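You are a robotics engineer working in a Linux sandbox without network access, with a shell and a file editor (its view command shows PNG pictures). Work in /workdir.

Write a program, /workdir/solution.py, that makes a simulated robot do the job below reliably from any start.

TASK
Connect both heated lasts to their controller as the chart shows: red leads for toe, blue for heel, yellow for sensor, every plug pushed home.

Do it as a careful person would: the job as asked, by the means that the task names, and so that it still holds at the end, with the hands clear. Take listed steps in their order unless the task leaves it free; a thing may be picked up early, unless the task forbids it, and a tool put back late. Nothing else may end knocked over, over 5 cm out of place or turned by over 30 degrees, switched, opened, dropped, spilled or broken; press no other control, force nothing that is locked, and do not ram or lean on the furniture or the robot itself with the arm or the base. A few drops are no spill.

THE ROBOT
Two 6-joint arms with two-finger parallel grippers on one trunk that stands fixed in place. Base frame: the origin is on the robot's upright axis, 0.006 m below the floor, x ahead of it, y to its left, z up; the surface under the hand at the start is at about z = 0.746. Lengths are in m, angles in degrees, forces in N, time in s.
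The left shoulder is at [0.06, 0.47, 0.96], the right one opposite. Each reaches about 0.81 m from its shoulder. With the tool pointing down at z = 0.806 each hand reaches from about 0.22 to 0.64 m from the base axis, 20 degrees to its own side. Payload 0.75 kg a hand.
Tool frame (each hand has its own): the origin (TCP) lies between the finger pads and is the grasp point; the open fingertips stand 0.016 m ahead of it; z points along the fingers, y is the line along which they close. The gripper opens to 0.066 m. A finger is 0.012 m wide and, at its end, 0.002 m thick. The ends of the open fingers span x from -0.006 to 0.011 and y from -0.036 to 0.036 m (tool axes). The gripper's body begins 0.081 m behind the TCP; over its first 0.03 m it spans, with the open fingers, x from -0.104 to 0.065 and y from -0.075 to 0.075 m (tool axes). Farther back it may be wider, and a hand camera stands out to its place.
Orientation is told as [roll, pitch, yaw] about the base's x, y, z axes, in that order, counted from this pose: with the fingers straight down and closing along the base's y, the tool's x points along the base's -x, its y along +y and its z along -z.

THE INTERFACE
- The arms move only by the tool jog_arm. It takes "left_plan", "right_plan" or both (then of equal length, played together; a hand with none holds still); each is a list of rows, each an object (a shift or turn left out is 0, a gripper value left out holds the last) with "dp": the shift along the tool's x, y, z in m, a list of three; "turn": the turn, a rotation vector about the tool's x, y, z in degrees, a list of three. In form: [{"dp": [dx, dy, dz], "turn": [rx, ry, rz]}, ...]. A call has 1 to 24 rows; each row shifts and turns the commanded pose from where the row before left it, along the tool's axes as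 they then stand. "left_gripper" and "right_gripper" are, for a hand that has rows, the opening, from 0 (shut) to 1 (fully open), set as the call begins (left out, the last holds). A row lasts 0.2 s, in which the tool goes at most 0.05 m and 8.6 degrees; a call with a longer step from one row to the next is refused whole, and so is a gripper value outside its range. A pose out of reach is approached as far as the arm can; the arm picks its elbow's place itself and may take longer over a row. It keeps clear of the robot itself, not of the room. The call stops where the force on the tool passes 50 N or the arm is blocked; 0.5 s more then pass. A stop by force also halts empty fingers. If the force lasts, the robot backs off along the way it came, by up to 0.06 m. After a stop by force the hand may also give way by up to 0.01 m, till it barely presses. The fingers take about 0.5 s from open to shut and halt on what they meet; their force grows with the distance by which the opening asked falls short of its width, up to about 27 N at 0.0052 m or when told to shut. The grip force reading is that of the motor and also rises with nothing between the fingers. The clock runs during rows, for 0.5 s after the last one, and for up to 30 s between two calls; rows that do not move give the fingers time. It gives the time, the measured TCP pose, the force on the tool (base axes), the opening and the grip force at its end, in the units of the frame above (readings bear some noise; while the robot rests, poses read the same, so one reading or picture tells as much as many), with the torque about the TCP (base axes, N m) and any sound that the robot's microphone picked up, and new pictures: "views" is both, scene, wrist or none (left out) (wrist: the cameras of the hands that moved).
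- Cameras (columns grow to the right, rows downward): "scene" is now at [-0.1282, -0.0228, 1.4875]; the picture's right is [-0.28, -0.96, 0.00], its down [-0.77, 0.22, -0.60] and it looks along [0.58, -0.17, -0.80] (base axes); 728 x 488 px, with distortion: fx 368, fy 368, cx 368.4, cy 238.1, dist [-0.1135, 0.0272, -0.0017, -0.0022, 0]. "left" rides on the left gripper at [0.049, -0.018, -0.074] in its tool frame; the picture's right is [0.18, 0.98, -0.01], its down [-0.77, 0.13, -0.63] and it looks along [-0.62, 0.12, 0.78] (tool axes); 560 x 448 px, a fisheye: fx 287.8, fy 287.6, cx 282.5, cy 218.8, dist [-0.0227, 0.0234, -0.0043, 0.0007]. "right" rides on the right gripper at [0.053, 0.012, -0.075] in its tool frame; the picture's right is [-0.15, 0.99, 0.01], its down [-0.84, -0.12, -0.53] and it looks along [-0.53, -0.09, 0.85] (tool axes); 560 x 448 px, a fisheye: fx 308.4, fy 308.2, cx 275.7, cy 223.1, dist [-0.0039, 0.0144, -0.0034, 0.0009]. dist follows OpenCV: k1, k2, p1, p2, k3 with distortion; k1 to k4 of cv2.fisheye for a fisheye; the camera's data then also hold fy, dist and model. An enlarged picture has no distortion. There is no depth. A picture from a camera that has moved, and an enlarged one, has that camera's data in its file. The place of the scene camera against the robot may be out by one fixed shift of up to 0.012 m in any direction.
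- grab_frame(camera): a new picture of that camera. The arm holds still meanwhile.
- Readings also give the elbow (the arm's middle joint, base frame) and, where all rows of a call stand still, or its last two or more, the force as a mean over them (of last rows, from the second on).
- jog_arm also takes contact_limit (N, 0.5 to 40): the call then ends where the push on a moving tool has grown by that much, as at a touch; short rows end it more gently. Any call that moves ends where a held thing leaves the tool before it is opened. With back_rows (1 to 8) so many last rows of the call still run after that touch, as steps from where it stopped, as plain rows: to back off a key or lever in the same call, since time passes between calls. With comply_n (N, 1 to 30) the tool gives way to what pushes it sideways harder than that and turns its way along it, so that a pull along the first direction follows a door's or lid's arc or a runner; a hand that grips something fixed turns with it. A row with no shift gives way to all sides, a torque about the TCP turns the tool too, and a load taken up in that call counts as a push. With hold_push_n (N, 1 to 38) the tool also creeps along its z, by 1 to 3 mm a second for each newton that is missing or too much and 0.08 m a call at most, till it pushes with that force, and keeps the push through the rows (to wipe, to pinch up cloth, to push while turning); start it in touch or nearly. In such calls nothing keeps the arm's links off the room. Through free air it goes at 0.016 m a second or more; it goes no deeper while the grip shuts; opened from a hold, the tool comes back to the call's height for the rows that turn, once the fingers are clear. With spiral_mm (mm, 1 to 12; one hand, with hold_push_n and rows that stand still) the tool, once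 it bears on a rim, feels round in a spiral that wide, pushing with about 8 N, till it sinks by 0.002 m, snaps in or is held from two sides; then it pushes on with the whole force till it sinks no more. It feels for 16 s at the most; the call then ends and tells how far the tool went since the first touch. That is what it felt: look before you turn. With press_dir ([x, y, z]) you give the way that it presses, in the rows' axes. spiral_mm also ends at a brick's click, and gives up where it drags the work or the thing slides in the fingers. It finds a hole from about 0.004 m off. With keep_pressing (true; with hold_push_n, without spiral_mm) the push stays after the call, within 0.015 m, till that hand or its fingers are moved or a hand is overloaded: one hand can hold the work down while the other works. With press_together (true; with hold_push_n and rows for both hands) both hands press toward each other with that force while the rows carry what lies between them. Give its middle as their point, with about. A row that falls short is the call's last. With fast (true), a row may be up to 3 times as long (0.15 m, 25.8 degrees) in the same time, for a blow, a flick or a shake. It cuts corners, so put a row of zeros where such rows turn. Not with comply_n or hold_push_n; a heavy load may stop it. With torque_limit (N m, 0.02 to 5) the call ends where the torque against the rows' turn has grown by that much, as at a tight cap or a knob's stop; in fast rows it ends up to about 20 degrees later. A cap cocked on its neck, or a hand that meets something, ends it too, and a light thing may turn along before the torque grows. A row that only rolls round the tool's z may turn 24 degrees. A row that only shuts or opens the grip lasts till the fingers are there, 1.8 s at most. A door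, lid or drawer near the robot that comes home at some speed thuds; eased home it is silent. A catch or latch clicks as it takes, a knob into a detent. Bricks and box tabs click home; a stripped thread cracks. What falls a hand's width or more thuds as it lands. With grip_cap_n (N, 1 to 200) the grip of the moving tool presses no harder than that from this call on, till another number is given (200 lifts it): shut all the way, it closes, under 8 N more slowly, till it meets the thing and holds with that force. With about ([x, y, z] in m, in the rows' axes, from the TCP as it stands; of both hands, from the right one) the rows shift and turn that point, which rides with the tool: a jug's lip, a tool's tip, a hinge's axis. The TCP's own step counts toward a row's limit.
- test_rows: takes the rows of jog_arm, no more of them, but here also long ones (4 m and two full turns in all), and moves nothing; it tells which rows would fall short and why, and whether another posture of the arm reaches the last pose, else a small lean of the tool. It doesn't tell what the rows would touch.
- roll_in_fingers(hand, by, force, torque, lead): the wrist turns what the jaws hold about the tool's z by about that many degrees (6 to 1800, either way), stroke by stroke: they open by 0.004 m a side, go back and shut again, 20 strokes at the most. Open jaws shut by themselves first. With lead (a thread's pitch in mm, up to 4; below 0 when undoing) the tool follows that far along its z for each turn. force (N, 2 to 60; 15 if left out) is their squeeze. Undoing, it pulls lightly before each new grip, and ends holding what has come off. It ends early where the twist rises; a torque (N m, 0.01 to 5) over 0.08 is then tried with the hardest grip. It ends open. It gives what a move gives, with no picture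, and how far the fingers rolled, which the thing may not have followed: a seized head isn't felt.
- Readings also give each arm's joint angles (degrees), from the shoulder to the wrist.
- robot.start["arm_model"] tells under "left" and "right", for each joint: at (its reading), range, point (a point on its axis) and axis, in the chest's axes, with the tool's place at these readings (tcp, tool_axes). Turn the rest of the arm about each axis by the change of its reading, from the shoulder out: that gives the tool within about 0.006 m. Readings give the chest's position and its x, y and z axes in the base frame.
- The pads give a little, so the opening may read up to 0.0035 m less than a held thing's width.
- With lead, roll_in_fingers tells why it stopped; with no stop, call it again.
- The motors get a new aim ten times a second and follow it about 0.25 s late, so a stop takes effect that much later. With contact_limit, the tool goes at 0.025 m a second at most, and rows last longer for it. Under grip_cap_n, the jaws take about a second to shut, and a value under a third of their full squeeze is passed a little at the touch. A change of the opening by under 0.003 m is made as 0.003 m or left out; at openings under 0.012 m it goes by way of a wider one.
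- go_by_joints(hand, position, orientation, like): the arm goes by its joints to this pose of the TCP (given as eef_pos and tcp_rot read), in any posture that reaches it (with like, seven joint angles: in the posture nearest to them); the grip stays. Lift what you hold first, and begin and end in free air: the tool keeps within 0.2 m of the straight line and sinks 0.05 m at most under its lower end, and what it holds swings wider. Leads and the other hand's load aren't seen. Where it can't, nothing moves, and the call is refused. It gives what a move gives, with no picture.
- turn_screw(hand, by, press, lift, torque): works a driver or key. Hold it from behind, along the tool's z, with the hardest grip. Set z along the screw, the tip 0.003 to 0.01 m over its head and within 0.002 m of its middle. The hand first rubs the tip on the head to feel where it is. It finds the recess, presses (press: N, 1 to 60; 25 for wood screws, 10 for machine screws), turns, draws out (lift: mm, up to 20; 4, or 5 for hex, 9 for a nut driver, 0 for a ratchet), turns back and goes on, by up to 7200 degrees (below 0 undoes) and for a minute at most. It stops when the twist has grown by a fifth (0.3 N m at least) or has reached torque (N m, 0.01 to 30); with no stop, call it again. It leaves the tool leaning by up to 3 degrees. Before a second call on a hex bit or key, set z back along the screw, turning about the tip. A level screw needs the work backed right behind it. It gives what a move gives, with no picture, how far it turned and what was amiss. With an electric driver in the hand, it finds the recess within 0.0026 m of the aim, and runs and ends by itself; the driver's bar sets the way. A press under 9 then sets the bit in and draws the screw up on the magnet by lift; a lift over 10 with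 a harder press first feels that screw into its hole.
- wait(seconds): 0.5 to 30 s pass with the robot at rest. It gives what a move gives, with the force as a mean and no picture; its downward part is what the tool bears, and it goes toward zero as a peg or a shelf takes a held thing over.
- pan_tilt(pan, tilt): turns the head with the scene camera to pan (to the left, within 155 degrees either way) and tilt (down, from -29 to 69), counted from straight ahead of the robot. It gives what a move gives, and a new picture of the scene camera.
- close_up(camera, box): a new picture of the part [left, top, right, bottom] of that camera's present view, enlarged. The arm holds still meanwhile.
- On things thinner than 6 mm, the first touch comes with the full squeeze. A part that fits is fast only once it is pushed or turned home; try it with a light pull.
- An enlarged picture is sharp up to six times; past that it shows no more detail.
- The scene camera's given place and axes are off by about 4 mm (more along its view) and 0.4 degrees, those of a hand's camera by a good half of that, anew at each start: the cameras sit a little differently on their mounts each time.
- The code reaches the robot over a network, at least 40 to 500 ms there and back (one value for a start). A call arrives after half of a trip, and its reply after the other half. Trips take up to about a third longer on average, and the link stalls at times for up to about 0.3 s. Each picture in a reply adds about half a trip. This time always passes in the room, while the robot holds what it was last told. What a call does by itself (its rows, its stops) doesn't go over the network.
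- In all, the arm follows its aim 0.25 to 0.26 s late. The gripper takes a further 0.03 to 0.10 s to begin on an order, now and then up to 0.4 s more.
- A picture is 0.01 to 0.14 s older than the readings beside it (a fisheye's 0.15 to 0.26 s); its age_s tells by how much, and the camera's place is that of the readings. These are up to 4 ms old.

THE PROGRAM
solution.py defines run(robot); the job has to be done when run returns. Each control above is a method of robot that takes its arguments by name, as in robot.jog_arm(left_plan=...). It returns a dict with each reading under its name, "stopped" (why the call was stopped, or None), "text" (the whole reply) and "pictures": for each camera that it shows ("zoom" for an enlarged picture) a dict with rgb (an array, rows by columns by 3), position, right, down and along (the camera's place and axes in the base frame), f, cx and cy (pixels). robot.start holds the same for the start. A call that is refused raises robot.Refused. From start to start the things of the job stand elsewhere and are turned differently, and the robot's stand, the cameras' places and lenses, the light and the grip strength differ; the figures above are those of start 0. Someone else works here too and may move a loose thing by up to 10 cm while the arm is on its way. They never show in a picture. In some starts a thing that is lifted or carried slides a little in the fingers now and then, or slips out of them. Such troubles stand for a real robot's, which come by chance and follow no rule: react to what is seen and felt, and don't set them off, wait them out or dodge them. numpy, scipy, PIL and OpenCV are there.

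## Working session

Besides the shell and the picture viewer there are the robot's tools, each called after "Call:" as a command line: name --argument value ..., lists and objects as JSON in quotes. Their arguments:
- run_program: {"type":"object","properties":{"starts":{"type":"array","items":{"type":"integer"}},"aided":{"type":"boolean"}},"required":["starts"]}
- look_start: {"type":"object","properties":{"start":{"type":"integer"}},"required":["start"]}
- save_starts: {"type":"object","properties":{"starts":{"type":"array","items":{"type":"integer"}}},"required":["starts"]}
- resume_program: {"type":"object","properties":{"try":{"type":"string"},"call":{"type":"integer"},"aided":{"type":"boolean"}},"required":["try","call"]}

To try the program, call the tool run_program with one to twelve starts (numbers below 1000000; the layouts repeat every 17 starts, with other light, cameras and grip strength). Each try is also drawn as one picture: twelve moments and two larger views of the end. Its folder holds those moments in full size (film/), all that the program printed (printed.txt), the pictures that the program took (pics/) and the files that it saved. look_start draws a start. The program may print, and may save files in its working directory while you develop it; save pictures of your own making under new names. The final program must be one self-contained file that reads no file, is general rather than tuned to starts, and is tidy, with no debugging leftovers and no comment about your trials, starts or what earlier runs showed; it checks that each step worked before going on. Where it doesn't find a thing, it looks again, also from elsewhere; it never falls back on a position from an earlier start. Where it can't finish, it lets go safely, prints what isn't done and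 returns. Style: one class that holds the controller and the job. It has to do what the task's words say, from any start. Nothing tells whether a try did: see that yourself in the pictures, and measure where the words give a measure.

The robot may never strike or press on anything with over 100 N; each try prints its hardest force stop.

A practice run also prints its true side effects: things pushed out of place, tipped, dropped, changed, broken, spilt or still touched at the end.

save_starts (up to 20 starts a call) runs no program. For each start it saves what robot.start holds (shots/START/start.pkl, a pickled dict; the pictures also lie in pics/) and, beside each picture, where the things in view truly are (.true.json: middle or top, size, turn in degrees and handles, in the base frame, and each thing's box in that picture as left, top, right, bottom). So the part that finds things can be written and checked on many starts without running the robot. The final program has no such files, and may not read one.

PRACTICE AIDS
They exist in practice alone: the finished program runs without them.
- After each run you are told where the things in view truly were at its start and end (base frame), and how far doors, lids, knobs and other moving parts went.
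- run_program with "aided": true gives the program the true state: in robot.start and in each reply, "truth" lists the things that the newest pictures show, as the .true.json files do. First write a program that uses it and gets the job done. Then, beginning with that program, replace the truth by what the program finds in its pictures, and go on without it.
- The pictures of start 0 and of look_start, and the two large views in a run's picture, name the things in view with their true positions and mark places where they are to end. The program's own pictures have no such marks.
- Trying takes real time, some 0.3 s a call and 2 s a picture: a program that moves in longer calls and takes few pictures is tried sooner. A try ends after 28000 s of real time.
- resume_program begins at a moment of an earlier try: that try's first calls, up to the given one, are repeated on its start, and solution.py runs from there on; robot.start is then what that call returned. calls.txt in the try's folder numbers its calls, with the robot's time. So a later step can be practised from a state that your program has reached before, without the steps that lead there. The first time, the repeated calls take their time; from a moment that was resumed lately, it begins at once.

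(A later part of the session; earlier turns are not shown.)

```bash
cd /workdir && cat vis.py
```

```text
import collections
import contextlib
import functools
import itertools
from types import SimpleNamespace

import cv2
import numpy as np
from scipy import ndimage
from scipy.spatial.distance import cdist
from scipy.spatial.transform import Rotation

# The sockets are numbered from left to right: four groups, each with toe, heel and sensor.
COLOURS = ("red", "blue", "yellow")
GROUPS = ("left last", "controller's left side", "controller's right side", "right last")

# Nominal sizes of the equipment (m); all are multiplied by one measured scale.
PITCH = 0.046
SOCKET_HEIGHT = 0.040
RING_OUTER, RING_INNER = 0.0125, 0.00725
UNIT_SPACING = 0.29
BODY = np.array([0.0135, 0.007, 0.007])
BODY_ROUND = 0.0025
BOOT_LENGTH, BOOT_WIDE, BOOT_NARROW = 0.009, 0.0046, 0.00325
PIN = {"red": 0.0093, "blue": 0.0093, "yellow": 0.0135}
CABLE, CABLE_RADIUS = 0.305, 0.0023
TRACE_STEP = 0.004

# The arms.
HANDS = ("left", "right")
UPPER_ARM = np.array([0.05955, 0, 0.3])
FOREARM, HAND, FINGERTIP, FULL_OPENING = 0.3, 0.1998, 0.016, 0.066
FINGER_EDGE = ((0.011, 0.0007, 0.01), (-0.003, 0.0028, -0.037))
PALM = np.array([[[-0.034, -0.075, -0.11], [0.034, 0.075, -0.086]], [[0.03, -0.028, -0.09], [0.066, 0.028, -0.066]]])
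MOST_LEAN = np.radians(69.5)
FINGERS_DOWN = np.diag([-1.0, 1, -1])
STIFFNESS = np.array([75, 220, 200, 60, 37, 10.4])
SAG = np.radians([0, 2.3, 1.4, 3.5, 4, 0])
STICTION = np.radians([0.25, 0.76, 0.45, 0, 0, 0])
# How far off the shoulder's place, the joints' zeros, their sag and the camera's mount may be.
ERROR_WIDTHS = np.r_[[0.01] * 3, np.radians([1.5, 1.5, 1.5, 3, 3, 3, 1, 1.5, 1.5, 4, 4, 1]), [0.002] * 3, [0.004] * 3]
PARKED = {"left": (0.3, 0.5, 1.06), "right": (0.3, -0.5, 1.06)}
MOST_LAG = np.radians(6.9)
OPENING, PAD_GIVE = 0.026, 0.0006
FINGER_POINTS = 36
MOST_ATTEMPTS = 12

# What the hands keep clear of: the robot's own deck (base frame) and the equipment (panel frame).
DECK = np.array([[[-1, -1, 0], [0.182, 1, 0.835]]])
UNITS = np.array([[[0, -0.158, -1], [0.13, 0.158, 0.085]],
                  [[0, -0.425, -1], [0.11, 0.425, 0.057]],
                  [[0.01, 0.17, -1], [0.1, 0.425, 0.15]],
                  [[0.01, -0.425, -1], [0.1, -0.17, 0.15]],
                  [[0.13, -0.23, -1], [0.4, 1, 0.4]]])
PLUGGED = np.array([[-0.042, -0.006, -0.006], [0, 0.006, 0.006]])
BENCH_FRONT, BENCH_SIDE = -0.28, 0.47
DECK_SHADOW = 0.24


# ---------------------------------------------------------------- geometry

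def unit(v):
    v = np.asarray(v, float)
    return v / np.maximum(np.linalg.norm(v, axis=-1, keepdims=True), 1e-12)


def turn(axis, angle):
    """Rotation matrix about a coordinate axis (0, 1, 2); the angle is in radians."""
    c, s = np.cos(angle), np.sin(angle)
    i, j = (axis + 1) % 3, (axis + 2) % 3
    m = np.eye(3)
    m[i, i], m[i, j], m[j, i], m[j, j] = c, -s, s, c
    return m


def pose(position=(0, 0, 0), axes=None):
    m = np.eye(4)
    m[:3, 3] = position
    if axes is not None:
        m[:3, :3] = axes
    return m


def inverse(m):
    return pose(-m[:3, :3].T @ m[:3, 3], m[:3, :3].T)


def apply(m, points):
    return np.asarray(points, float) @ m[:3, :3].T + m[:3, 3]


def twist(x):
    """The pose of a shift and a rotation vector."""
    return pose(x[:3], cv2.Rodrigues(np.asarray(x[3:6], float))[0])


def untwist(m):
    return np.r_[m[:3, 3], Rotation.from_matrix(m[:3, :3]).as_rotvec()]


def levelled(m):
    """A pose with its heading kept and its tilt taken out."""
    return pose(m[:3, 3], turn(2, np.arctan2(m[1, 0], m[0, 0])))


def robust_fit(residuals, x, sigma, cut, rounds=4):
    """Gauss-Newton with Tukey weights and a zero-mean prior of width sigma on x."""
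    sigma = np.asarray(sigma, float)
    for _ in range(rounds):
        r = residuals(x)
        jac = np.stack([(residuals(x + d) - r) * 1e3 for d in np.diag(sigma * 1e-3)], 1)
        w = np.clip(1 - (r / cut) ** 2, 0, 1) ** 2 / (cut / 3) ** 2
        normal = jac.T @ (jac * w[:, None]) + np.eye(len(x))
        x = x - sigma * np.linalg.solve(normal, jac.T @ (w * r) + x / sigma)
    return x


# ---------------------------------------------------------------- pictures

def camera_pose(pic):
    axes = np.stack([pic["right"], pic["down"], pic["along"]], 1)
    return pose(pic["position"], Rotation.from_matrix(axes).as_matrix())


def lens(pic):
    matrix = np.array([[pic["f"], 0, pic["cx"]], [0, pic.get("fy", pic["f"]), pic["cy"]], [0, 0, 1.0]])
    return matrix, np.asarray(pic.get("dist", np.zeros(5)), float)


def project(pic, points):
    """Pixels of points given in the camera's frame."""
    points = np.asarray(points, float)
    matrix, dist = lens(pic)
    flat = (points[..., :2] / np.maximum(points[..., 2:], 1e-3)).reshape(-1, 2)
    if pic.get("model") == "fisheye":
        pixels = cv2.fisheye.distortPoints(flat[None], matrix, dist)
    elif dist.any():
        flat = np.c_[np.clip(flat, -1.6, 1.6), np.ones(len(flat))]
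        pixels = cv2.projectPoints(flat, np.zeros(3), np.zeros(3), matrix, dist)[0]
    else:
        pixels = flat * np.diag(matrix)[:2] + matrix[:2, 2]
    return pixels.reshape(points.shape[:-1] + (2,))


def rays(pic, pixels):
    """Lines of sight, in the camera's frame, through pixels."""
    undistort = cv2.fisheye.undistortPoints if pic.get("model") == "fisheye" else cv2.undistortPoints
    flat = undistort(np.array(pixels, float).reshape(-1, 1, 2), *lens(pic)).reshape(-1, 2)
    return unit(np.c_[flat, np.ones(len(flat))])


def on_plane(camera, sights, axis, level=0.0):
    """Where lines of sight meet the plane on which one coordinate equals level."""
    ways = sights @ camera[:3, :3].T
    return camera[:3, 3] + ways * ((level - camera[axis, 3]) / ways[..., axis])[..., None]


def sample(image, pixels, outside=0.0):
    return ndimage.map_coordinates(image, [pixels[..., 1], pixels[..., 0]], order=1, cval=outside)


def layers(pic):
    """Maps of how red, blue, yellow and light each pixel is, after balancing the white."""
    if "layers" not in pic:
        rgb = cv2.GaussianBlur(pic["rgb"].astype(np.float32), (0, 0), 0.8) + 1
        some = rgb[::5, ::5].reshape(-1, 3)
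        level = some.min(1)
        white = np.median(some[level >= 0.7 * np.percentile(level, 95)], 0)
        r, g, b = cv2.split(rgb / white)
        top = np.maximum(np.maximum(r, g), b)
        norm = top + 0.08
        pic["layers"] = {"red": (r - 2 * g + np.minimum(b, g)) / norm,
                         "blue": (b - r) / norm,
                         "yellow": (np.minimum(r, g) - b) / norm,
                         "light": top}
    return pic["layers"]


def mask(pic, shapes, margin):
    """A picture that is 1 within a margin of some convex shapes, each given by its pixels."""
    image = np.zeros(pic["rgb"].shape[:2], np.float32)
    for pixels in shapes:
        cv2.fillConvexPoly(image, cv2.convexHull(np.clip(pixels, -5000, 5000).astype(np.int32)), 1)
    return cv2.dilate(image, np.ones((2 * margin + 1,) * 2))


def falling_edges(profiles, least):
    """Per row, where the profile falls most steeply (-1 to 1, the middle preferred) and by how much."""
    count = profiles.shape[1]
    place = np.linspace(-1, 1, count)
    slope = -np.nan_to_num(ndimage.gaussian_filter1d(profiles, 1.0, order=1, axis=1, mode="nearest"))
    best = np.clip(np.argmax(slope * (1 - 0.5 * place ** 2), 1), 3, count - 4)
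    rows = np.arange(len(profiles))
    before, peak, after = (slope[rows, best + k] for k in (-1, 0, 1))
    shift = np.clip(0.5 * (after - before) / np.maximum(2 * peak - before - after, 1e-6), -1, 1)
    fall = np.nan_to_num(profiles[rows, best - 3] - profiles[rows, best + 3])
    return (best + shift) * 2 / (count - 1) - 1, (fall > least) & (peak >= np.maximum(before, after))


def circle(count):
    angles = (np.arange(count) + 0.5) * 2 * np.pi / count
    return np.stack([np.zeros(count), np.cos(angles), np.sin(angles)], 1)


# ---------------------------------------------------------------- sockets
# The panel frame has x into the units' fronts, y to the left along the row of sockets, z up.

def socket_row(scale):
    """The y of the twelve sockets in the panel frame, from left to right."""
    pitch = PITCH * scale
    last = UNIT_SPACING - 0.587 * pitch
    middles = np.array([last, 1.5 * pitch, -1.5 * pitch, -last])
    return (middles[:, None] + pitch * np.array([1, 0, -1])).ravel()


def seek_rings(pic, camera, row, scale, reach, hidden=None):
    """Shifts the camera along the panel to where the picture shows the rings best."""
    cell = 0.001
    margin = reach + 0.02
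    near = np.flatnonzero(np.abs(row - camera[1, 3]) < 0.1 + abs(camera[0, 3]))
    span = np.arange(-margin, margin + cell / 2, cell)
    ys, zs = np.meshgrid(span, span)
    radius = np.hypot(*np.mgrid[-18:19, -18:19]) * cell / scale
    ring = ((radius > RING_INNER + 0.0005) & (radius < RING_OUTER - 0.0005)).astype(np.float32)
    core = (radius < RING_INNER - 0.0005).astype(np.float32)
    halo = ((radius > RING_OUTER + 0.001) & (radius < RING_OUTER + 0.005)).astype(np.float32)
    kernel = ring / ring.sum() - 0.6 * core / core.sum() - 0.6 * halo / halo.sum()
    score = np.zeros_like(ys)
    for k in near:
        pixels = project(pic, apply(inverse(camera), np.stack([0 * ys, ys + row[k], zs], -1)))
        patch = np.clip(sample(layers(pic)[COLOURS[k % 3]], pixels), 0, 0.45)
        if hidden is not None:
            patch *= 1 - sample(hidden, pixels)
        score += np.maximum(cv2.filter2D(patch, -1, kernel), 0) ** 2
    score[np.hypot(ys, zs) > reach] = 0
    best = np.argmax(score)
    return pose([0, -ys.flat[best], -zs.flat[best]]) @ camera


def fit_rings(pic, camera, row, scale, pivot, sigma, widths=(0.004, 0.003, 0.002), hidden=None):
    """Refines the camera's pose in the panel frame on the rings' edges.

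    Gives the pose and, for each ring, the share of its edges that agree with it.
    """
    spokes = circle(32)
    index = np.repeat(np.arange(len(row)), 2 * len(spokes))
    way = np.tile(np.r_[spokes, -spokes], (len(row), 1))
    radius = np.tile(np.repeat([RING_OUTER, -RING_INNER], len(spokes)), len(row)) * scale
    centre = np.outer(row[index], [0, 1, 0])
    around, back = pose(pivot), pose(-np.asarray(pivot)) @ camera
    x = np.zeros(7)
    share = np.zeros(len(row))
    for width in widths:
        now = around @ twist(x) @ back
        steps = radius[:, None] + np.linspace(-width, width, 25)
        pixels = project(pic, apply(inverse(now), centre[:, None] + way[:, None] * steps[..., None]))
        profiles = np.empty(steps.shape)
        for k, colour in enumerate(COLOURS):
            profiles[index % 3 == k] = sample(layers(pic)[colour], pixels[index % 3 == k], np.nan)
        light = sample(layers(pic)["light"], pixels) + 0.08
        place, found = falling_edges(profiles * light / light.max(1, keepdims=True), 0.06)
        edges = apply(inverse(now), centre + way * (radius + place * width)[:, None])
        if hidden is not None:
            found &= sample(hidden, project(pic, edges)) < 0.5
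        if found.sum() < 8:
            return camera, np.zeros(len(row))

        def residuals(x):
            hits = on_plane(around @ twist(x) @ back, edges[found], 0)
            return np.linalg.norm(hits - centre[found], axis=1) - np.abs(radius[found] + x[6])

        x = robust_fit(residuals, x, np.r_[sigma, 0.0001], width * 1.2, 2)
        x = robust_fit(residuals, x, np.r_[sigma, 0.0001], width * 0.4, 3)
        good = np.abs(residuals(x)) < 0.0005
        share = np.bincount(index[found][good], minlength=len(row)) / (2 * len(spokes))
    return around @ twist(x) @ back, share


def ring_marks(pic):
    """The colour number and pixel of each coloured ring with a dark middle."""
    marks = []
    for k, colour in enumerate(COLOURS):
        layer = layers(pic)[colour]
        for level in (0.2, 0.3, 0.4, 0.5):
            outlines, tree = cv2.findContours((layer > level).astype(np.uint8), cv2.RETR_CCOMP, cv2.CHAIN_APPROX_NONE)
            for hole, links in zip(outlines, tree[0] if outlines else ()):
                if links[3] < 0 or len(hole) < 12:
                    continue
                inner, outer = cv2.fitEllipse(hole), cv2.fitEllipse(outlines[links[3]])
                middle = np.array(outer[0])
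                if (np.linalg.norm(middle - inner[0]) < 0.08 * outer[1][1]
                        and 1.15 < outer[1][1] / max(inner[1][1], 1) < 2.6 and outer[1][0] > 0.4 * outer[1][1]
                        and all(np.linalg.norm(middle - other) > 4 for _, other in marks)):
                    marks.append((k, middle))
    return marks


def match_rings(pic, camera, row, pivot):
    """Moves the camera's pose in the panel frame so that the rings in its picture fall on their sockets."""
    marks = ring_marks(pic)
    if not marks:
        return None
    sights = rays(pic, [pixel for _, pixel in marks])
    sockets = np.outer(row, [0, 1, 0])
    gaps = np.linalg.norm(on_plane(camera, sights, 0)[:, None] - sockets, axis=2)
    gaps[np.array([k for k, _ in marks])[:, None] != np.arange(12) % 3] = np.inf
    near = (gaps.min(1) < 0.06) & (sights @ camera[0, :3] > 0.4)
    if near.sum() < 2:
        return None
    sights, sockets = sights[near], sockets[gaps.argmin(1)[near]]

    def moved(x):
        return pose(pivot) @ twist(x) @ pose(-np.asarray(pivot)) @ camera

    x = np.zeros(6)
    for cut in (0.1, 0.03, 0.01, 0.004):
        x = robust_fit(lambda x: (on_plane(moved(x), sights, 0) - sockets)[:, 1:].ravel(),
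                       x, np.array([1, 3, 3, 10, 2, 4]) * max(cut, 0.01), cut, 2)
    return moved(x)


def fit_panel(eye, colours, sights, height):
    """The panel's pose and scale from lines of sight to rings, and which sockets were among them."""
    def meet(level):
        return (eye + sights * ((level - eye[2]) / sights[:, 2])[:, None])[:, :2]

    def sockets(x):
        return x[:2] + np.outer(socket_row(1 + x[4]), [-np.sin(x[3]), np.cos(x[3])])

    def pairs(x, limit):
        gaps = np.linalg.norm(meet(height + x[2])[:, None] - sockets(x), axis=2)
        return np.nonzero((gaps < limit) & (colours[:, None] == np.arange(12) % 3))

    spots, best, most = meet(height), None, 0
    for i in np.flatnonzero(colours == 0):
        for j in np.flatnonzero(colours > 0):
            step = (spots[i] - spots[j]) / colours[j]
            scale = np.linalg.norm(step) / PITCH
            if abs(scale - 1) > 0.15 or step[1] < abs(step[0]):
                continue
            for red in socket_row(scale)[::3]:
                x = np.r_[spots[i] - unit(step) * red, 0, np.arctan2(-step[0], step[1]), scale - 1]
                for limit in (0.025, 0.012, 0.004):
                    seen, which = pairs(x, limit)
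                    x = robust_fit(lambda x: (meet(height + x[2])[seen] - sockets(x)[which]).ravel(),
                                   x, [3, 3, 0.03, 1, 0.05], 1.5 * limit, 2)
                which = set(pairs(x, 0.003)[1])
                if len(which) > most:
                    best, most = (pose([x[0], x[1], height + x[2]], turn(2, x[3])), 1 + x[4], which), len(which)
            if most == 12:
                return best
    return best


# ---------------------------------------------------------------- plugs
# A plug's frame has its origin in the middle of the body and x toward the pin.

def plug_outlines(pic, plug, scale):
    """Outlines of the body and the boot, each as model points and pixels; plug is in the camera's frame."""
    signs = np.array([[a, b, c] for a in (-1, 1) for b in (-1, 1) for c in (-1, 1)])
    corners = signs * (BODY - BODY_ROUND) * scale
    sight = unit(corners - inverse(plug)[:3, 3])
    side = unit(np.cross(sight, plug[0, :3]))
    ring = circle(20)
    rounds = ring[None, :, 1:2] * side[:, None] + ring[None, :, 2:] * np.cross(sight, side)[:, None]
    body = (corners[:, None] + rounds * BODY_ROUND * scale).reshape(-1, 3)
    boot = np.r_[ring * BOOT_WIDE - [BODY[0], 0, 0], ring * BOOT_NARROW - [BODY[0] + BOOT_LENGTH, 0, 0]] * scale
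    outlines = []
    for points in (body, boot):
        pixels = np.clip(project(pic, apply(plug, points)), -5000, 5000).astype(np.float32)
        hull = cv2.convexHull(pixels, returnPoints=False)[:, 0]
        outlines.append((points[hull], pixels[hull]))
    return outlines


def spread(points, pixels, count):
    """Evenly spaced model points along an outline, with their outward directions in the picture."""
    points, pixels = np.r_[points, points[:1]], np.r_[pixels, pixels[:1]]
    sides = np.diff(pixels, axis=0)
    ends = np.r_[0, np.cumsum(np.linalg.norm(sides, axis=1))]
    places = (np.arange(count) + 0.5) * ends[-1] / count
    along = unit(sides[np.clip(np.searchsorted(ends, places) - 1, 0, len(sides) - 1)])
    return np.stack([np.interp(places, ends, c) for c in points.T], 1), np.c_[along[:, 1], -along[:, 0]]


def depth_inside(outline, pixels):
    return np.array([cv2.pointPolygonTest(outline, (float(u), float(v)), True) for u, v in pixels])


def fit_plug(pic, colour, plug, scale, sigma, hidden=None):
    """Refines a plug's pose in the camera's frame on its outline; also gives the share that agrees."""
    tint = np.maximum(layers(pic)[colour], 0)
    blackness = -tint - np.minimum(layers(pic)["light"], 0.7)
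    x, share = np.zeros(6), 0.0
    for width in (0.004, 0.003, 0.002, 0.0015):
        now = plug @ twist(x)
        per_metre = pic["f"] / max(np.linalg.norm(now[:3, 3]), 0.03)
        body, boot = plug_outlines(pic, now, scale)
        from_behind = inverse(now)[0, 3] < -BODY[0] * scale
        points, normals, targets, tried = [], [], [], 0
        for part, other, image, count, covered in ((body, boot, tint, 56, from_behind),
                                                   (boot, body, blackness, 28, not from_behind)):
            model, out = spread(*part, count)
            pixels = project(pic, apply(now, model))
            shown = depth_inside(other[1], pixels) < (-0.0003 * per_metre if covered else np.inf)
            if hidden is not None and part is body:
                shown &= sample(hidden, pixels) < 0.5
            steps = np.linspace(-width, width, 25) * per_metre
            place, found = falling_edges(sample(image, pixels[:, None] + out[:, None] * steps[:, None], np.nan), 0.07)
            found &= shown
            tried += shown.sum()
            points.append(model[found])
            normals.append(out[found])
            targets.append((pixels + out * (place * width * per_metre)[:, None])[found])
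        points, normals, targets = (np.concatenate(v) for v in (points, normals, targets))
        if len(points) < 10:
            return now, 0.0

        def residuals(x):
            return ((project(pic, apply(plug @ twist(x), points)) - targets) * normals).sum(1) / per_metre

        x = robust_fit(residuals, x, sigma, width * 1.3, 2)
        x = robust_fit(residuals, x, sigma, width * 0.5, 2)
        share = (np.abs(residuals(x)) < max(0.0004, 0.8 / per_metre)).sum() / tried
    return plug @ twist(x), share


def seek_plug(pic, colour, plug, scale, reach, sizes=(0.93, 1.0, 1.08)):
    """Moves a plug's pose (camera frame) by up to reach to where the picture shows that shape best."""
    distance = np.linalg.norm(plug[:3, 3])
    shrink = min(1.0, 1200 * distance / pic["f"])
    per_metre = shrink * pic["f"] / distance
    tint, light = (cv2.resize(layers(pic)[name], None, fx=shrink, fy=shrink, interpolation=cv2.INTER_AREA)
                   for name in (colour, "light"))
    tint = np.clip((tint - 0.15) / 0.25, 0, 1)
    dark = np.clip((0.6 - light) / 0.25, 0, 1) * (1 - tint)
    middle = project(pic, plug[:3, 3])
    rows, columns = np.indices(tint.shape)
    away = np.hypot(columns - middle[0] * shrink, rows - middle[1] * shrink) / (reach * per_metre)
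    half = int(0.032 * per_metre)
    best = (-np.inf, plug)
    for size in sizes:
        body, boot = (cv2.fillConvexPoly(np.zeros((2 * half + 1,) * 2, np.float32),
                                         np.round((pixels - middle) * shrink * size + half).astype(np.int32), 1)
                      for _, pixels in plug_outlines(pic, plug, scale))
        both = np.maximum(body, boot)
        body, boot = (both - boot, boot) if inverse(plug)[0, 3] < 0 else (body, both - body)
        halo = cv2.dilate(both, np.ones((7, 7))) - both
        score = (cv2.filter2D(tint, -1, body / body.sum() - 0.7 * halo / halo.sum(), borderType=cv2.BORDER_CONSTANT)
                 + 0.4 * cv2.filter2D(dark, -1, boot / max(boot.sum(), 1), borderType=cv2.BORDER_CONSTANT))
        score = np.where(away < 1, score - 0.1 * away ** 2, -np.inf)
        k = np.argmax(score)
        if score.flat[k] > best[0]:
            sight = rays(pic, (np.array([columns.flat[k], rows.flat[k]]) + 0.5) / shrink - 0.5)[0]
            best = (score.flat[k], pose(sight * distance / size, plug[:3, :3]))
    return best[1]


def standoff(pic, colour, plug, scale):
    """How far a plug stands back along its axis from that pose (camera frame); None if there is no plug."""
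    back = np.arange(-0.024, 0.016, 0.00025)
    line = np.outer(back + (BODY[0] + BOOT_LENGTH) * scale, [-1, 0, 0]) + [0, 0, CABLE_RADIUS]
    pixels = project(pic, apply(plug, line))
    tint = sample(layers(pic)[colour], pixels)
    rise = ndimage.gaussian_filter1d(tint * sample(layers(pic)["light"], pixels), 4, order=1)
    return back[np.argmax(rise * (back > -0.005))] if np.median(tint[back < -0.012]) > 0.15 else None
```

```bash
cd /workdir && cat lead.py arm.py; cat dev.py; cat b.sh sm.sh lg.sh res.py hs.py ed.py
```

```text
# ---------------------------------------------------------------- leads on the bench

def top_view(pics, cameras, level, low, high):
    """Joins pictures taken from one place into a view from above of the plane z = level, 1 mm a pixel."""
    eye = cameras[0][:3, 3]
    view = {"position": eye, "right": [0, -1, 0], "down": [-1, 0, 0], "along": [0, 0, -1],
            "f": (eye[2] - level) * 1000, "cx": (high[1] - eye[1]) * 1000, "cy": (high[0] - eye[0]) * 1000}
    rows, columns = (int((high[k] - low[k]) * 250) for k in (0, 1))
    v, u = np.mgrid[:rows, :columns] * 0.004 + 0.0015
    points = np.stack([high[0] - v, high[1] - u, np.full(u.shape, level)], -1)
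    joined, total = {name: 0 for name in COLOURS + ("light",)}, 0
    for pic, camera in zip(pics, cameras):
        pixels = project(pic, apply(inverse(camera), points)).astype(np.float32)
        pixels = cv2.resize(np.clip(pixels, -5000, 5000), None, fx=4, fy=4)
        size = np.float32(pic["rgb"].shape[1::-1]) - 1
        weight = np.clip(np.minimum(pixels, size - pixels).min(-1), 0, 60) ** 2
        total = total + weight
        for name in joined:
            joined[name] = joined[name] + weight * cv2.remap(layers(pic)[name], pixels, None, cv2.INTER_LINEAR)
    view["layers"] = {name: layer / np.maximum(total, 1e-6) for name, layer in joined.items()}
    return view


def cable_map(view, colour):
    """How much each pixel of a top view looks like a cable of that colour, from 0 to 1."""
    tint = np.maximum(layers(view)[colour], 0)
    ridge = tint - cv2.GaussianBlur(tint, (0, 0), 4)
    return np.clip(ridge / 0.15, 0, 1) * np.clip((tint - 0.15) / 0.3, 0, 1)


def find_plugs(view, colour, level, scale, allowed):
    """Plugs that lie on the bench in a top view, as poses, the likeliest first."""
    camera = camera_pose(view)
    tint = np.clip((layers(view)[colour] - 0.15) / 0.25, 0, 1)
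    light = layers(view)["light"]
    dark = np.clip(1.5 - 2 * light / (cv2.morphologyEx(light, cv2.MORPH_CLOSE, np.ones((15, 15))) + 0.02), 0, 1)
    dark = cv2.GaussianBlur(dark * (1 - 0.7 * tint), (0, 0), 1)
    cable = cv2.dilate(cable_map(view, colour), np.ones((3, 3)))
    spots = np.argwhere(cv2.blur(tint, (10, 10))[::2, ::2] > 0.65)[:, ::-1] * 2
    if not len(spots):
        return []
    places = on_plane(camera, rays(view, spots), 2, level)
    keep = allowed(places)
    spots, places = spots[keep], places[keep]
    yaws = np.radians(np.arange(0, 360, 6))

    def mean(image, along, across):
        offsets = np.add.outer(along, 1j * np.array(across)).ravel() * scale * np.exp(1j * yaws)[:, None]
        u = np.clip(spots[:, 0, None, None] - np.round(offsets.imag).astype(int), 0, image.shape[1] - 1)
        v = np.clip(spots[:, 1, None, None] - np.round(offsets.real).astype(int), 0, image.shape[0] - 1)
        return image[v, u].mean(2)

    body = mean(tint, [-11, -4, 4, 11], [-5, 0, 5]) - 0.5 * mean(tint, [-22, 22], [-9, 9])
    score = (np.maximum(body, 0) ** 2 * (0.2 + mean(dark, [-21, -19, -17], [-1.5, 1.5]))
             * (0.2 + mean(cable, np.arange(-43, -26, 4), [0])))
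    found = []
    while len(score) and score.max() > 0.45:
        k, n = np.unravel_index(np.argmax(score), score.shape)
        weight = np.maximum(score - 0.88 * score[k, n], 0) * (np.cos(yaws - yaws[n]) > 0.9)
        weight[np.linalg.norm(places - places[k], axis=1) > 0.008] = 0
        yaw = np.angle(weight.sum(0) @ np.exp(1j * yaws))
        found.append(pose(np.average(places, 0, weight.sum(1)), turn(2, yaw)))
        score[np.all(np.abs(apply(inverse(found[-1]), places)) < [0.022, 0.011, 1], axis=1)] = 0
    return found


def cable_start(plug, scale):
    """Where the cable leaves a plug and the way it heads there, as complex numbers x + iy."""
    return complex(*apply(plug, [-(BODY[0] + BOOT_LENGTH) * scale, 0, 0])[:2]), -complex(*unit(plug[:2, 0]))


def trace_cable(view, support, start, way):
    """Beam search along a cable; each step holds its places, headings, costs and parents."""
    origin = complex(view["position"][0] + view["cy"] / 1000, view["position"][1] + view["cx"] / 1000)
    bends = np.radians([0, -5, 5, -11, 11, -20, 20])
    places = start + 1j * way * np.arange(-4, 5) * 0.001
    steps = [(places, np.full(9, way), np.arange(-4, 5) ** 2 * 0.1, None)]
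    for _ in range(int(1.2 * CABLE / TRACE_STEP)):
        places, ways, costs, _ = steps[-1]
        ways = (ways[:, None] * np.exp(1j * bends)).ravel()
        places = np.repeat(places, len(bends)) + TRACE_STEP * ways
        pixels = (origin - places) * 1000
        costs = (costs[:, None] + 5 * bends ** 2).ravel() + 1 - sample(support, np.c_[pixels.imag, pixels.real], 0.4)
        cells = (np.round(pixels.real / 2) * 2000 + np.round(pixels.imag / 2)) * 100 + np.round(np.angle(ways) * 7)
        order = np.argsort(costs)
        best = order[np.sort(np.unique(cells[order], return_index=True)[1])[:700]]
        steps.append((places[best], ways[best], costs[best], best // len(bends)))
    return steps


def cable_course(steps, end=None):
    """The cheapest traced course, to a given cable end if there is one, and its cost per step."""
    def costs(n):
        places, ways, cost, _ = steps[n]
        if end is None:
            return cost
        return cost + np.abs(places - end[0]) / 0.002 + 3 * np.abs(ways + end[1]) ** 2

    whole = int(CABLE / TRACE_STEP)
    last = whole if end is None else min(range(int(0.8 * whole), len(steps)), key=lambda n: costs(n).min())
    k = np.argmin(costs(last))
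    cost, course = costs(last)[k] / last, []
    for places, _, _, parents in steps[last:0:-1]:
        course.append(places[k])
        k = parents[k]
    return np.array(course[::-1]), cost


def partner(socket):
    """The socket that the chart joins to this one."""
    return socket + 3 if socket % 6 < 3 else socket - 3


def pair_ends(view, colour, ends):
    """Groups cable ends of one colour into leads, each with its cable's course in the top view."""
    covered = np.maximum.reduce([layers(view)[other] for other in COLOURS]) > 0.3
    covered[int(view["cy"] + (view["position"][0] - DECK_SHADOW) * 1000):] = True
    support = np.maximum(cable_map(view, colour), 0.45 * covered)
    traces = [trace_cable(view, support, *end.start) for end in ends]
    links = []
    for i, j in itertools.permutations(range(len(ends)), 2):
        course, cost = cable_course(traces[i], ends[j].start)
        if None not in (ends[i].socket, ends[j].socket):
            cost = -1 if ends[i].socket == partner(ends[j].socket) else 1
        links.append((cost, i, j, course))
    pairs, free = [], set(range(len(ends)))
    for cost, i, j, course in sorted(links, key=lambda link: link[0]):
        if cost < 0.55 and {i, j} <= free:
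            free -= {i, j}
            pairs.append(([ends[i], ends[j]], course))
    for i in free:
        course, cost = cable_course(traces[i])
        if cost < 0.6 or ends[i].socket is not None:
            pairs.append(([ends[i]], course))
    return pairs


def lift_course(course, ends, eye, bench):
    """Points on top of a cable, from its course in the top view; it rises toward a filled socket."""
    along = np.arange(len(course)) * TRACE_STEP
    rise = np.zeros(len(course))
    for end, distance in zip(ends, (along, along[::-1])):
        if end.socket is not None:
            rise = np.maximum(rise, (SOCKET_HEIGHT - 0.002) * ease(1 - distance / 0.14))
    points = np.c_[course.real, course.imag, np.full(len(course), bench + BODY[2])]
    return points + (eye - points) * ((rise - 0.0025) / (eye[2] - bench))[:, None]


def lead_points(lead, taken):
    """Points on top of a lead, each with the cost of touching it, but for the end that is to be taken."""
    course = lead.course
    if any(end is taken for end in lead.ends):
        course = course[25:] if taken is lead.ends[0] else course[:-25]
    top = np.array([[x, y, 1] for x in (-1, -0.5, 0, 0.5, 1) for y in (-1, 1)] + [[-1.5, 0, 0.5], [1.7, 0, 0.4]]) * BODY
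    plugs = [apply(end.plug, top) for end in lead.ends if end is not taken and end.seen]
    return np.concatenate([np.insert(course, 3, 1.5, 1)] + [np.insert(points, 3, 3, 1) for points in plugs])


def other_things(view, leads, bench, panel):
    """Points on the coloured things that belong to no lead, each with the cost of touching it."""
    tint = np.maximum.reduce([layers(view)[colour] for colour in COLOURS]).astype(np.float32)
    blobs = cv2.morphologyEx(tint, cv2.MORPH_TOPHAT, np.ones((41, 41))) > 0.25
    blobs = cv2.morphologyEx(blobs.astype(np.uint8), cv2.MORPH_OPEN, np.ones((9, 9)))
    spots = np.argwhere(blobs[::4, ::4])[:, ::-1] * 4
    if not len(spots):
        return np.zeros((0, 4))
    points = on_plane(camera_pose(view), rays(view, spots), 2, bench + 0.012)
    local = apply(inverse(panel), points)
    points = points[(local[:, 0] > BENCH_FRONT) & ((local[:, 0] < -0.015) | (local[:, 1] > 0.45))]
    for end in (end for lead in leads for end in lead.ends if end.seen):
        points = points[np.any(np.abs(apply(inverse(end.plug), points)) > [0.023, 0.019, 1], axis=1)]
    return np.insert(np.r_[points, points + [0, 0, 0.014]], 3, 4.5, 1)


# ---------------------------------------------------------------- arms

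def forward(shoulder, q):
    """The tool's pose and the arm's Jacobian at six joint angles."""
    waist = turn(2, q[0])
    elbow = shoulder + waist @ turn(1, q[1]) @ UPPER_ARM
    forearm = waist @ turn(1, q[1] + q[2] - np.pi / 2)
    wrist = elbow + forearm[:, 0] * FOREARM
    bent = forearm @ turn(0, q[3]) @ turn(1, q[4])
    tcp = wrist + bent[:, 0] * HAND
    axes = np.array([waist[:, 2], waist[:, 1], waist[:, 1], forearm[:, 0], bent[:, 1], bent[:, 0]])
    levers = tcp - np.array([shoulder, shoulder, elbow, wrist, wrist, wrist])
    return pose(tcp, bent @ turn(0, q[5]) @ turn(1, np.pi / 2)), np.c_[np.cross(axes, levers), axes].T


def backward(shoulder, tool):
    """The joint angles for a pose of the tool, elbow up."""
    wrist = tool[:3, 3] - HAND * tool[:3, 2] - shoulder
    upper, crook = np.linalg.norm(UPPER_ARM), np.arctan2(UPPER_ARM[0], UPPER_ARM[2])
    span = np.clip(np.linalg.norm(wrist), 0.05, upper + FOREARM - 1e-4)
    waist = np.arctan2(wrist[1], wrist[0])
    lean = (np.arctan2(np.hypot(*wrist[:2]), wrist[2]) - crook
            - np.arccos((upper ** 2 + span ** 2 - FOREARM ** 2) / (2 * upper * span)))
    elbow = np.pi + crook - np.arccos((upper ** 2 + FOREARM ** 2 - span ** 2) / (2 * upper * FOREARM))
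    m = (turn(2, waist) @ turn(1, lean + elbow - np.pi / 2)).T @ tool[:3, :3] @ turn(1, -np.pi / 2)
    return np.array([waist, lean, elbow, np.arctan2(m[1, 0], -m[2, 0]), np.arccos(np.clip(m[0, 0], -1, 1)),
                     np.arctan2(m[0, 1], m[0, 2])])


def true_tool(shoulder, q, errors):
    """Where the tool truly is when the joints read q."""
    return forward(shoulder + errors[:3], q + errors[3:9] + errors[9:15] * forward(shoulder, q)[1][2])[0]


def row_count(start, end):
    """How many rows at full speed lie between two poses."""
    step = untwist(inverse(start) @ end)
    return max(np.linalg.norm(step[:3]) / 0.03, np.linalg.norm(step[3:]) / np.radians(7))


def spare_reach(shoulder, wrists):
    """How much farther the wrist could go from these places."""
    out, up = np.linalg.norm((wrists - shoulder)[..., :2], axis=-1), (wrists - shoulder)[..., 2]
    lowest_elbow = turn(1, MOST_LEAN) @ UPPER_ARM
    leaning = (out > lowest_elbow[0]) & (up * lowest_elbow[0] < out * lowest_elbow[2])
    spare = np.where(leaning, FOREARM - np.hypot(out - lowest_elbow[0], up - lowest_elbow[2]), 1)
    return np.minimum(np.minimum(spare, 0.602 - np.hypot(out, up)), out - 0.12)


@functools.cache
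def hand_points(opening):
    """Points on the surface of the hand, in the tool's frame."""
    def block(xs, ys, zs):
        return np.stack(np.meshgrid(xs, ys, zs), -1).reshape(-1, 3)

    parts = [block([-0.034, 0, 0.034], np.linspace(-0.075, 0.075, 7), [-0.086, -0.108]),
             block([0.045, 0.066], [-0.028, 0, 0.028], [-0.067, -0.085]),
             block([-0.06, -0.085, -0.112], [-0.022, 0.022], [-0.103, -0.14]),
             block([-0.035, 0.035], [-0.035, 0.035], [-0.14, -0.2])]
    for t in np.linspace(0, 1, 6):
        wide, out = 0.005 + 0.023 * t, opening / 2 + 0.002 + 0.021 * t
        parts.append(block([-wide, 0, wide], [-out, out], [FINGERTIP - 0.066 * t]))
    return np.concatenate(parts)


def near_finger(pic, mount, opening):
    """The corners, in a hand camera's picture, of the finger that hides one side of a held plug."""
    side = np.sign(mount[1, 3])
    corners = [[x, side * (opening / 2 + y + out), z] for x, y, z in FINGER_EDGE for out in (0, 0.02)]
    return project(pic, apply(inverse(mount), corners))


def grip_pose(lean, roll, above, scale):
    """The tool's pose in a lying plug's frame.

    The fingers lean toward the pin, the hand is rolled about the plug, and the lowest corner
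    of the open fingertips is that far above the plug's underside.
    """
    axes = turn(0, roll) @ turn(1, -lean) @ FINGERS_DOWN
    drop = np.abs(axes[2, :2]) @ [0.006, OPENING / 2 + 0.002]
    return pose([0.002, 0, above + drop - BODY[2] * scale] - axes[:, 2] * FINGERTIP, axes)


def way_up(tool):
    """The most nearly upright direction that runs between the fingers."""
    return unit([0, 0, 1] - tool[2, 1] * tool[:3, 1])


def way_out(tool):
    """The direction, back and up, in which the open fingers leave a plug."""
    return unit(0.8 * way_up(tool) - tool[:3, 2])


def squared(plug):
    """A plug's pose (tool frame) once flat pads have closed on it, and the angle by which it is rolled from that."""
    axis, across = unit(plug[:3, 0] * [1, 0, 1]), np.array([0, np.sign(plug[1, 1]), 0])
    up = np.cross(axis, across)
    return pose(plug[:3, 3] * [1, 0, 1], np.c_[axis, across, up]), np.arctan2(plug[:3, 1] @ up, plug[:3, 1] @ across)


def box_clearance(points, boxes):
    """The least distance of points from boxes given by two corners; below zero inside one."""
    beyond = np.maximum(boxes[:, 0] - points[..., None, :], points[..., None, :] - boxes[:, 1])
    return (np.linalg.norm(np.maximum(beyond, 0), axis=-1) + np.minimum(beyond.max(-1), 0)).min((-1, -2))


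def ease(t):
    t = np.clip(t, 0, 1)
    return t * t * (3 - 2 * t)


# ---- dev hooks
import pickle,sys,time,traceback
from PIL import Image
np.set_printoptions(precision=1,suppress=True,linewidth=220)
CALLS=[0];NN=[0];T0=time.time()
def log(*a):
    with open('log.txt','a') as f: print('%4d'%CALLS[0],*a,file=f)
def save(im,tag=''):
    NN[0]+=1;Image.fromarray(im).save('d%04d_%s.jpg'%(CALLS[0],tag),quality=88)
def draw_plug(p,plug,sc,colour,im=None):
    im=p['rgb'].copy() if im is None else im
    for pts,pix in plug_outlines(p,plug,sc):
        m,_=spread(pts,pix,50)
        for x in project(p,apply(plug,m)):
            if abs(x).max()<3000: cv2.circle(im,tuple(np.round(x).astype(int).tolist()),1,(0,255,0),-1)
    x=np.clip(project(p,apply(plug,[(BODY[0]+PIN[colour])*sc,0,0])),-3000,3000)
    cv2.drawMarker(im,tuple(np.round(x).astype(int).tolist()),(255,255,255),cv2.MARKER_CROSS,9)
    return im
def draw_rings(p,C,row,sc,im=None):
    im=p['rgb'].copy() if im is None else im
    for u in row:
        for r in (RING_OUTER,RING_INNER,0.0002):
            for x in project(p,apply(inverse(C),circle(30)*r*sc+[0,u,0])):
                if abs(x).max()<3000: cv2.circle(im,tuple(np.round(x).astype(int).tolist()),1,(255,0,255),-1)
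    return im
def draw_view(V,leads,clutter=()):
    L=V['layers']
    im=np.clip(L['light'],0,1)[...,None]*[70,70,70]+np.clip(L['red'],0,1)[...,None]*[350,0,0]+np.clip(L['blue'],0,1)[...,None]*[0,100,350]+np.clip(L['yellow'],0,1)[...,None]*[250,250,0]
    im=np.ascontiguousarray(np.clip(im,0,255).astype(np.uint8));Ci=inverse(camera_pose(V))
    px=lambda x:tuple(np.round(project(V,apply(Ci,x))).astype(int).tolist())
    for l in leads:
        for x in l.course[::2]: cv2.circle(im,px(x),1,(255,255,255) if l.ends[1].seen else (255,0,255),-1)
        for e in l.ends: cv2.arrowedLine(im,px(e.plug[:3,3]),px(apply(e.plug,[.03,0,0])),(0,255,0),1,tipLength=.3)
    for x in clutter[:len(clutter)//2]: cv2.circle(im,px(x[:3]),0,(0,255,255),-1)
    return im
class Spy:
    def __init__(s,r): s.r=r;s.start=r.start;s.Refused=r.Refused;s.pic=None
    def __getattr__(s,n):
        def f(**k):
            o=getattr(s.r,n)(**k);CALLS[0]+=1
            if o.get('pictures'): s.pic=list(o['pictures'].values())[0]
            x=[l for l in o['text'].split('\n') if not l.startswith(('left','right','chest','head p','clock','truth','stops so'))]
            if n in('jog_arm','go_by_joints','wait') and (x or o['stopped']): log('   !!',n,o['stopped'],x)
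            return o
        return f
LAST={}
def spyfn(name):
    f=globals()[name]
    def g(*a,**k):
        r=f(*a,**k);LAST.setdefault(name,[]).append(r);del LAST[name][:-8];return r
    globals()[name]=g
for n in ('fit_plug','fit_rings','top_view'): spyfn(n)
def mm(T): d=untwist(T);return '%s %s'%(d[:3]*1e3,np.degrees(d[3:]))
def shares(): return [round(float(r[1]),2) for r in LAST.pop('fit_plug',[])]
RESUME=None;STEPS=[99]
class Done(BaseException): pass
class Dev(Wiring):
    def __init__(s,r):
        if not RESUME: return super().__init__(r)
        super().__init__(SimpleNamespace(start=pickle.load(open('/workdir/shots/0/start.pkl','rb'))));s.robot,s.state=r,r.start
    def prepare(s):
        if not RESUME: return super().prepare()
        d=pickle.load(open('/workdir/runs/%s/s%04d.pkl'%RESUME,'rb'));CALLS[0]=RESUME[1]
        for p in d['lenses'].values(): p['rgb']=np.zeros(p['rgb'],np.uint8)
        for h in HANDS: s.arms[h].__dict__.update(d['arms'][h].__dict__)
        del d['arms'],d['reach_costs'];s.__dict__.update(d)
        if not s.rolls: s.rolls={n:0 for n in s.home};s.filled={n:0 for n in s.home}
    def calibrate(s,h):
        super().calibrate(h);e=s.arms[h].errors
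        log('CAL',h,e[:3]*1e3,np.degrees(e[3:9]),np.degrees(e[10:14]),e[15:18]*1e3,np.degrees(e[18:]),[int((r[1]>.4).sum()) for r in LAST.pop('fit_rings')],'panel',mm(s.panel),round(s.scale,3))
    def dump(s):
        pickle.dump({k:v for k,v in s.__dict__.items() if k not in('robot','state','lenses')}|{'lenses':{k:{a:(b if a!='rgb' else b.shape) for a,b in p.items() if a!='layers'} for k,p in s.lenses.items()}},open('s%04d.pkl'%CALLS[0],'wb'))
    def survey(s,th):
        s.dump();n=len(LAST.pop('top_view',[]))
        L=super().survey(th);save(draw_view(LAST['top_view'][0],L,s.clutter),'top')
        log('SURVEY',th,'home',sorted(s.home),sorted(set(s.filled)-s.home) or '',[l.colour[0]+''.join('?o'[e.seen] if e.socket is None else '#' for e in l.ends) for l in L],'t=%d'%(time.time()-T0));return L
    def choose(s,L):
        STEPS[0]-=1
        if STEPS[0]<0: raise Done
        st=super().choose(L)
        if st: log('STEP',st.hand,COLOURS[st.socket%3],st.socket,'cost %.1f'%st.cost,'at',mm(inverse(s.panel)@st.handle),'grasp',Rotation.from_matrix(st.grasp[:3,:3]@FINGERS_DOWN).as_euler('yxz',degrees=True),'z%.0f'%(st.grasp[2,3]*1e3),'' if st.kind=='direct' else 'SHIFT-'+st.kind+' '+(mm(inverse(s.panel)@st.place) if st.kind!='press' else ''))
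        return st
    def follow(s,h,poses,*a,**k):
        super().follow(h,poses,*a,**k)
        if VERB: log('   mv',(s.tool(h)-poses[-1])[:3,3]*1e3,np.round(s.state[h+'_force']))
    def sight_plug(s,st,plug,*a):
        h=st.hand;c=COLOURS[st.socket%3]
        try: r=super().sight_plug(st,plug,*a)
        except RuntimeError: save(draw_plug(s.robot.pic,inverse(s.camera(h))@plug,s.scale,c),'noplug');log('  noplug',shares());raise
        save(draw_plug(s.robot.pic,inverse(s.camera(h))@r,s.scale,c),'plug');log('  plug',shares(),mm(inverse(plug)@r));return r
    def sight_held(s,st):
        h=st.hand;c=COLOURS[st.socket%3];b=s.arms[h].held
        try: r=super().sight_held(st)
        except RuntimeError: save(draw_plug(s.robot.pic,inverse(s.mount(h))@b,s.scale,c),'noheld');log('  noheld',shares());raise
        if LAST.pop('new',0): save(draw_plug(r[0],inverse(s.mount(h))@s.arms[h].held@pose(axes=turn(0,s.arms[h].cant)),s.scale,c),'held')
        log('  held',shares(),mm(inverse(b)@s.arms[h].held),'c%.0f'%np.degrees(s.arms[h].cant),s.state[h+'_opening'],s.state[h+'_grasp_force']);return r
    def grip(s,h,o):
        super().grip(h,o)
        if o==0: LAST['new']=1;log('  grip',s.state[h+'_opening'])
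    def sight_socket(s,st,mouth,near):
        r=super().sight_socket(st,mouth,near);h=st.hand;p=s.robot.pic
        save(draw_rings(p,inverse(r)@s.camera(h),[0],s.scale,draw_plug(p,inverse(s.mount(h))@s.arms[h].held,s.scale,COLOURS[st.socket%3])),'ring')
        LAST['off']=lambda:(inverse(r)@s.tool(h)@s.arms[h].held@pose([(BODY[0]+PIN[COLOURS[st.socket%3]])*s.scale,0,0]))[:3,3]
        log('  ring %.2f'%LAST['fit_rings'][-1][1][st.socket],(inverse(mouth)@r)[:3,3]*1e3,'plug',mm(inverse(r)@s.tool(h)@s.arms[h].held));return r
    def push_home(s,st,*a):
        h=st.hand
        if st.kind=='press': LAST['off']=lambda:(inverse(s.socket_pose(st.socket))@s.tool(h)@s.arms[h].held)[:3,3]
        LAST['tr']=[];o=LAST['off']()
        r=super().push_home(st,*a);log('  PUSH',r,o*1e3,' '.join(LAST['tr']),'end',LAST['off']()*1e3);return r
    def push(s,h,f,*a):
        try: super().push(h,f,*a)
        finally: LAST['tr'].append('%d:%s'%(round(np.linalg.norm(f)),LAST['off']()*1e3))
    def recover(s,*a):
        log('  SETBACK',sys.exc_info()[1]);super().recover(*a)
VERB=True
def run(robot):
    d=Dev(Spy(robot))
    try: d.work()
    except Done: pass
    except Exception: log(traceback.format_exc());print('CRASH')
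    finally: log('END',len(d.home),'missing',sorted(set(range(12))-d.home),'steps',len(d.tried),'t=%d'%(time.time()-T0))
#!/bin/sh
cd /workdir
cat vis.py lead.py arm.py job.py > core.py
if [ "$1" = final ]; then cp core.py solution.py; else cat core.py dev.py $1 > solution.py; fi
python -c "import ast;ast.parse(open('solution.py').read())"
#!/bin/sh
# sm.sh PREFIX : one-screen summary of trouble in each run
for d in /workdir/runs/$1*; do r=$(basename $d); echo "== $r"; grep -E "SHIFT|SETBACK|!!|END|PUSH False|SURVEY True|Error|noplug|noheld" $d/log.txt | grep -v "None \['heard: snap'\]" | sed 's/  */ /g; s/\[ /[/g; s/ \]/]/g; s/\. / /g; s/\.\]/]/g; s/(the readings are.*//; s/\[-*0 -*0 /[/g' | cut -c1-${2:-150}; done
#!/bin/sh
# lg.sh RUN [grep pattern]
grep -E "${2:-.}" /workdir/runs/$1/log.txt | sed 's/  */ /g; s/\[ /[/g; s/ \]/]/g; s/\. / /g; s/\.\]/]/g' | cut -c1-${3:-210}
RESUME=('016_start5',328);STEPS=[3]
from core import *
import pickle,json,glob,sys,re
from PIL import Image
def load(f):
    p=json.load(open(f[:-3]+'json'));p['rgb']=np.array(Image.open(f).convert('RGB'));return p
def zooms(d):
    calls=[int(l.split()[0]) for l in open(d+'/calls.txt') if 'close_up' in l]
    fs=sorted(glob.glob(d+'/pics/*zoom.png'),key=lambda f:int(f.split('/')[-1].split('_')[0]))
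    return dict(zip(calls,fs))
def state(d,call=None):
    fs=sorted(glob.glob(d+'/s0*.pkl'));f=fs[0] if call is None else [f for f in fs if int(f[-8:-4])<=call][-1]
    s=pickle.load(open(f,'rb'));w=Wiring(SimpleNamespace(start=pickle.load(open('shots/0/start.pkl','rb'))))
    for p in s['lenses'].values(): p['rgb']=np.zeros(p['rgb'],np.uint8)
    for h in HANDS: w.arms[h].__dict__.update(s['arms'][h].__dict__)
    del s['arms'],s['reach_costs'];w.__dict__.update(s);return w
def helds(d):
    Z=zooms(d);w=state(d)
    for l in open(d+'/log.txt'):
        t=l.split()
        if 'STEP' in l: h,c,so=t[2],t[3],int(t[4]);g=[float(x) for x in re.search(r'grasp \[(.*?)\]',l).group(1).split()];sh='SHIFT' in l;n=0
        if len(t)>1 and t[1]=='held' and not sh:
            G=grip_pose(np.radians(-g[0]),0,0.0015+0.0002*abs(g[1]),OPENING,w.scale)
            yield SimpleNamespace(w=w,h=h,c=c,so=so,held=inverse(G),f=Z[int(t[0])],call=int(t[0]),n=n,op=float(t[-2]));n+=1
def sub(f,a,b,n=1):
    s=open(f).read();assert s.count(a)>=1,(f,a);open(f,'w').write(s.replace(a,b) if n==0 else s.replace(a,b,n))
def between(f,a,b,new):
    s=open(f).read();i=s.index(a);j=s.index(b,i) if b else len(s);open(f,'w').write(s[:i]+new+s[j:])
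```

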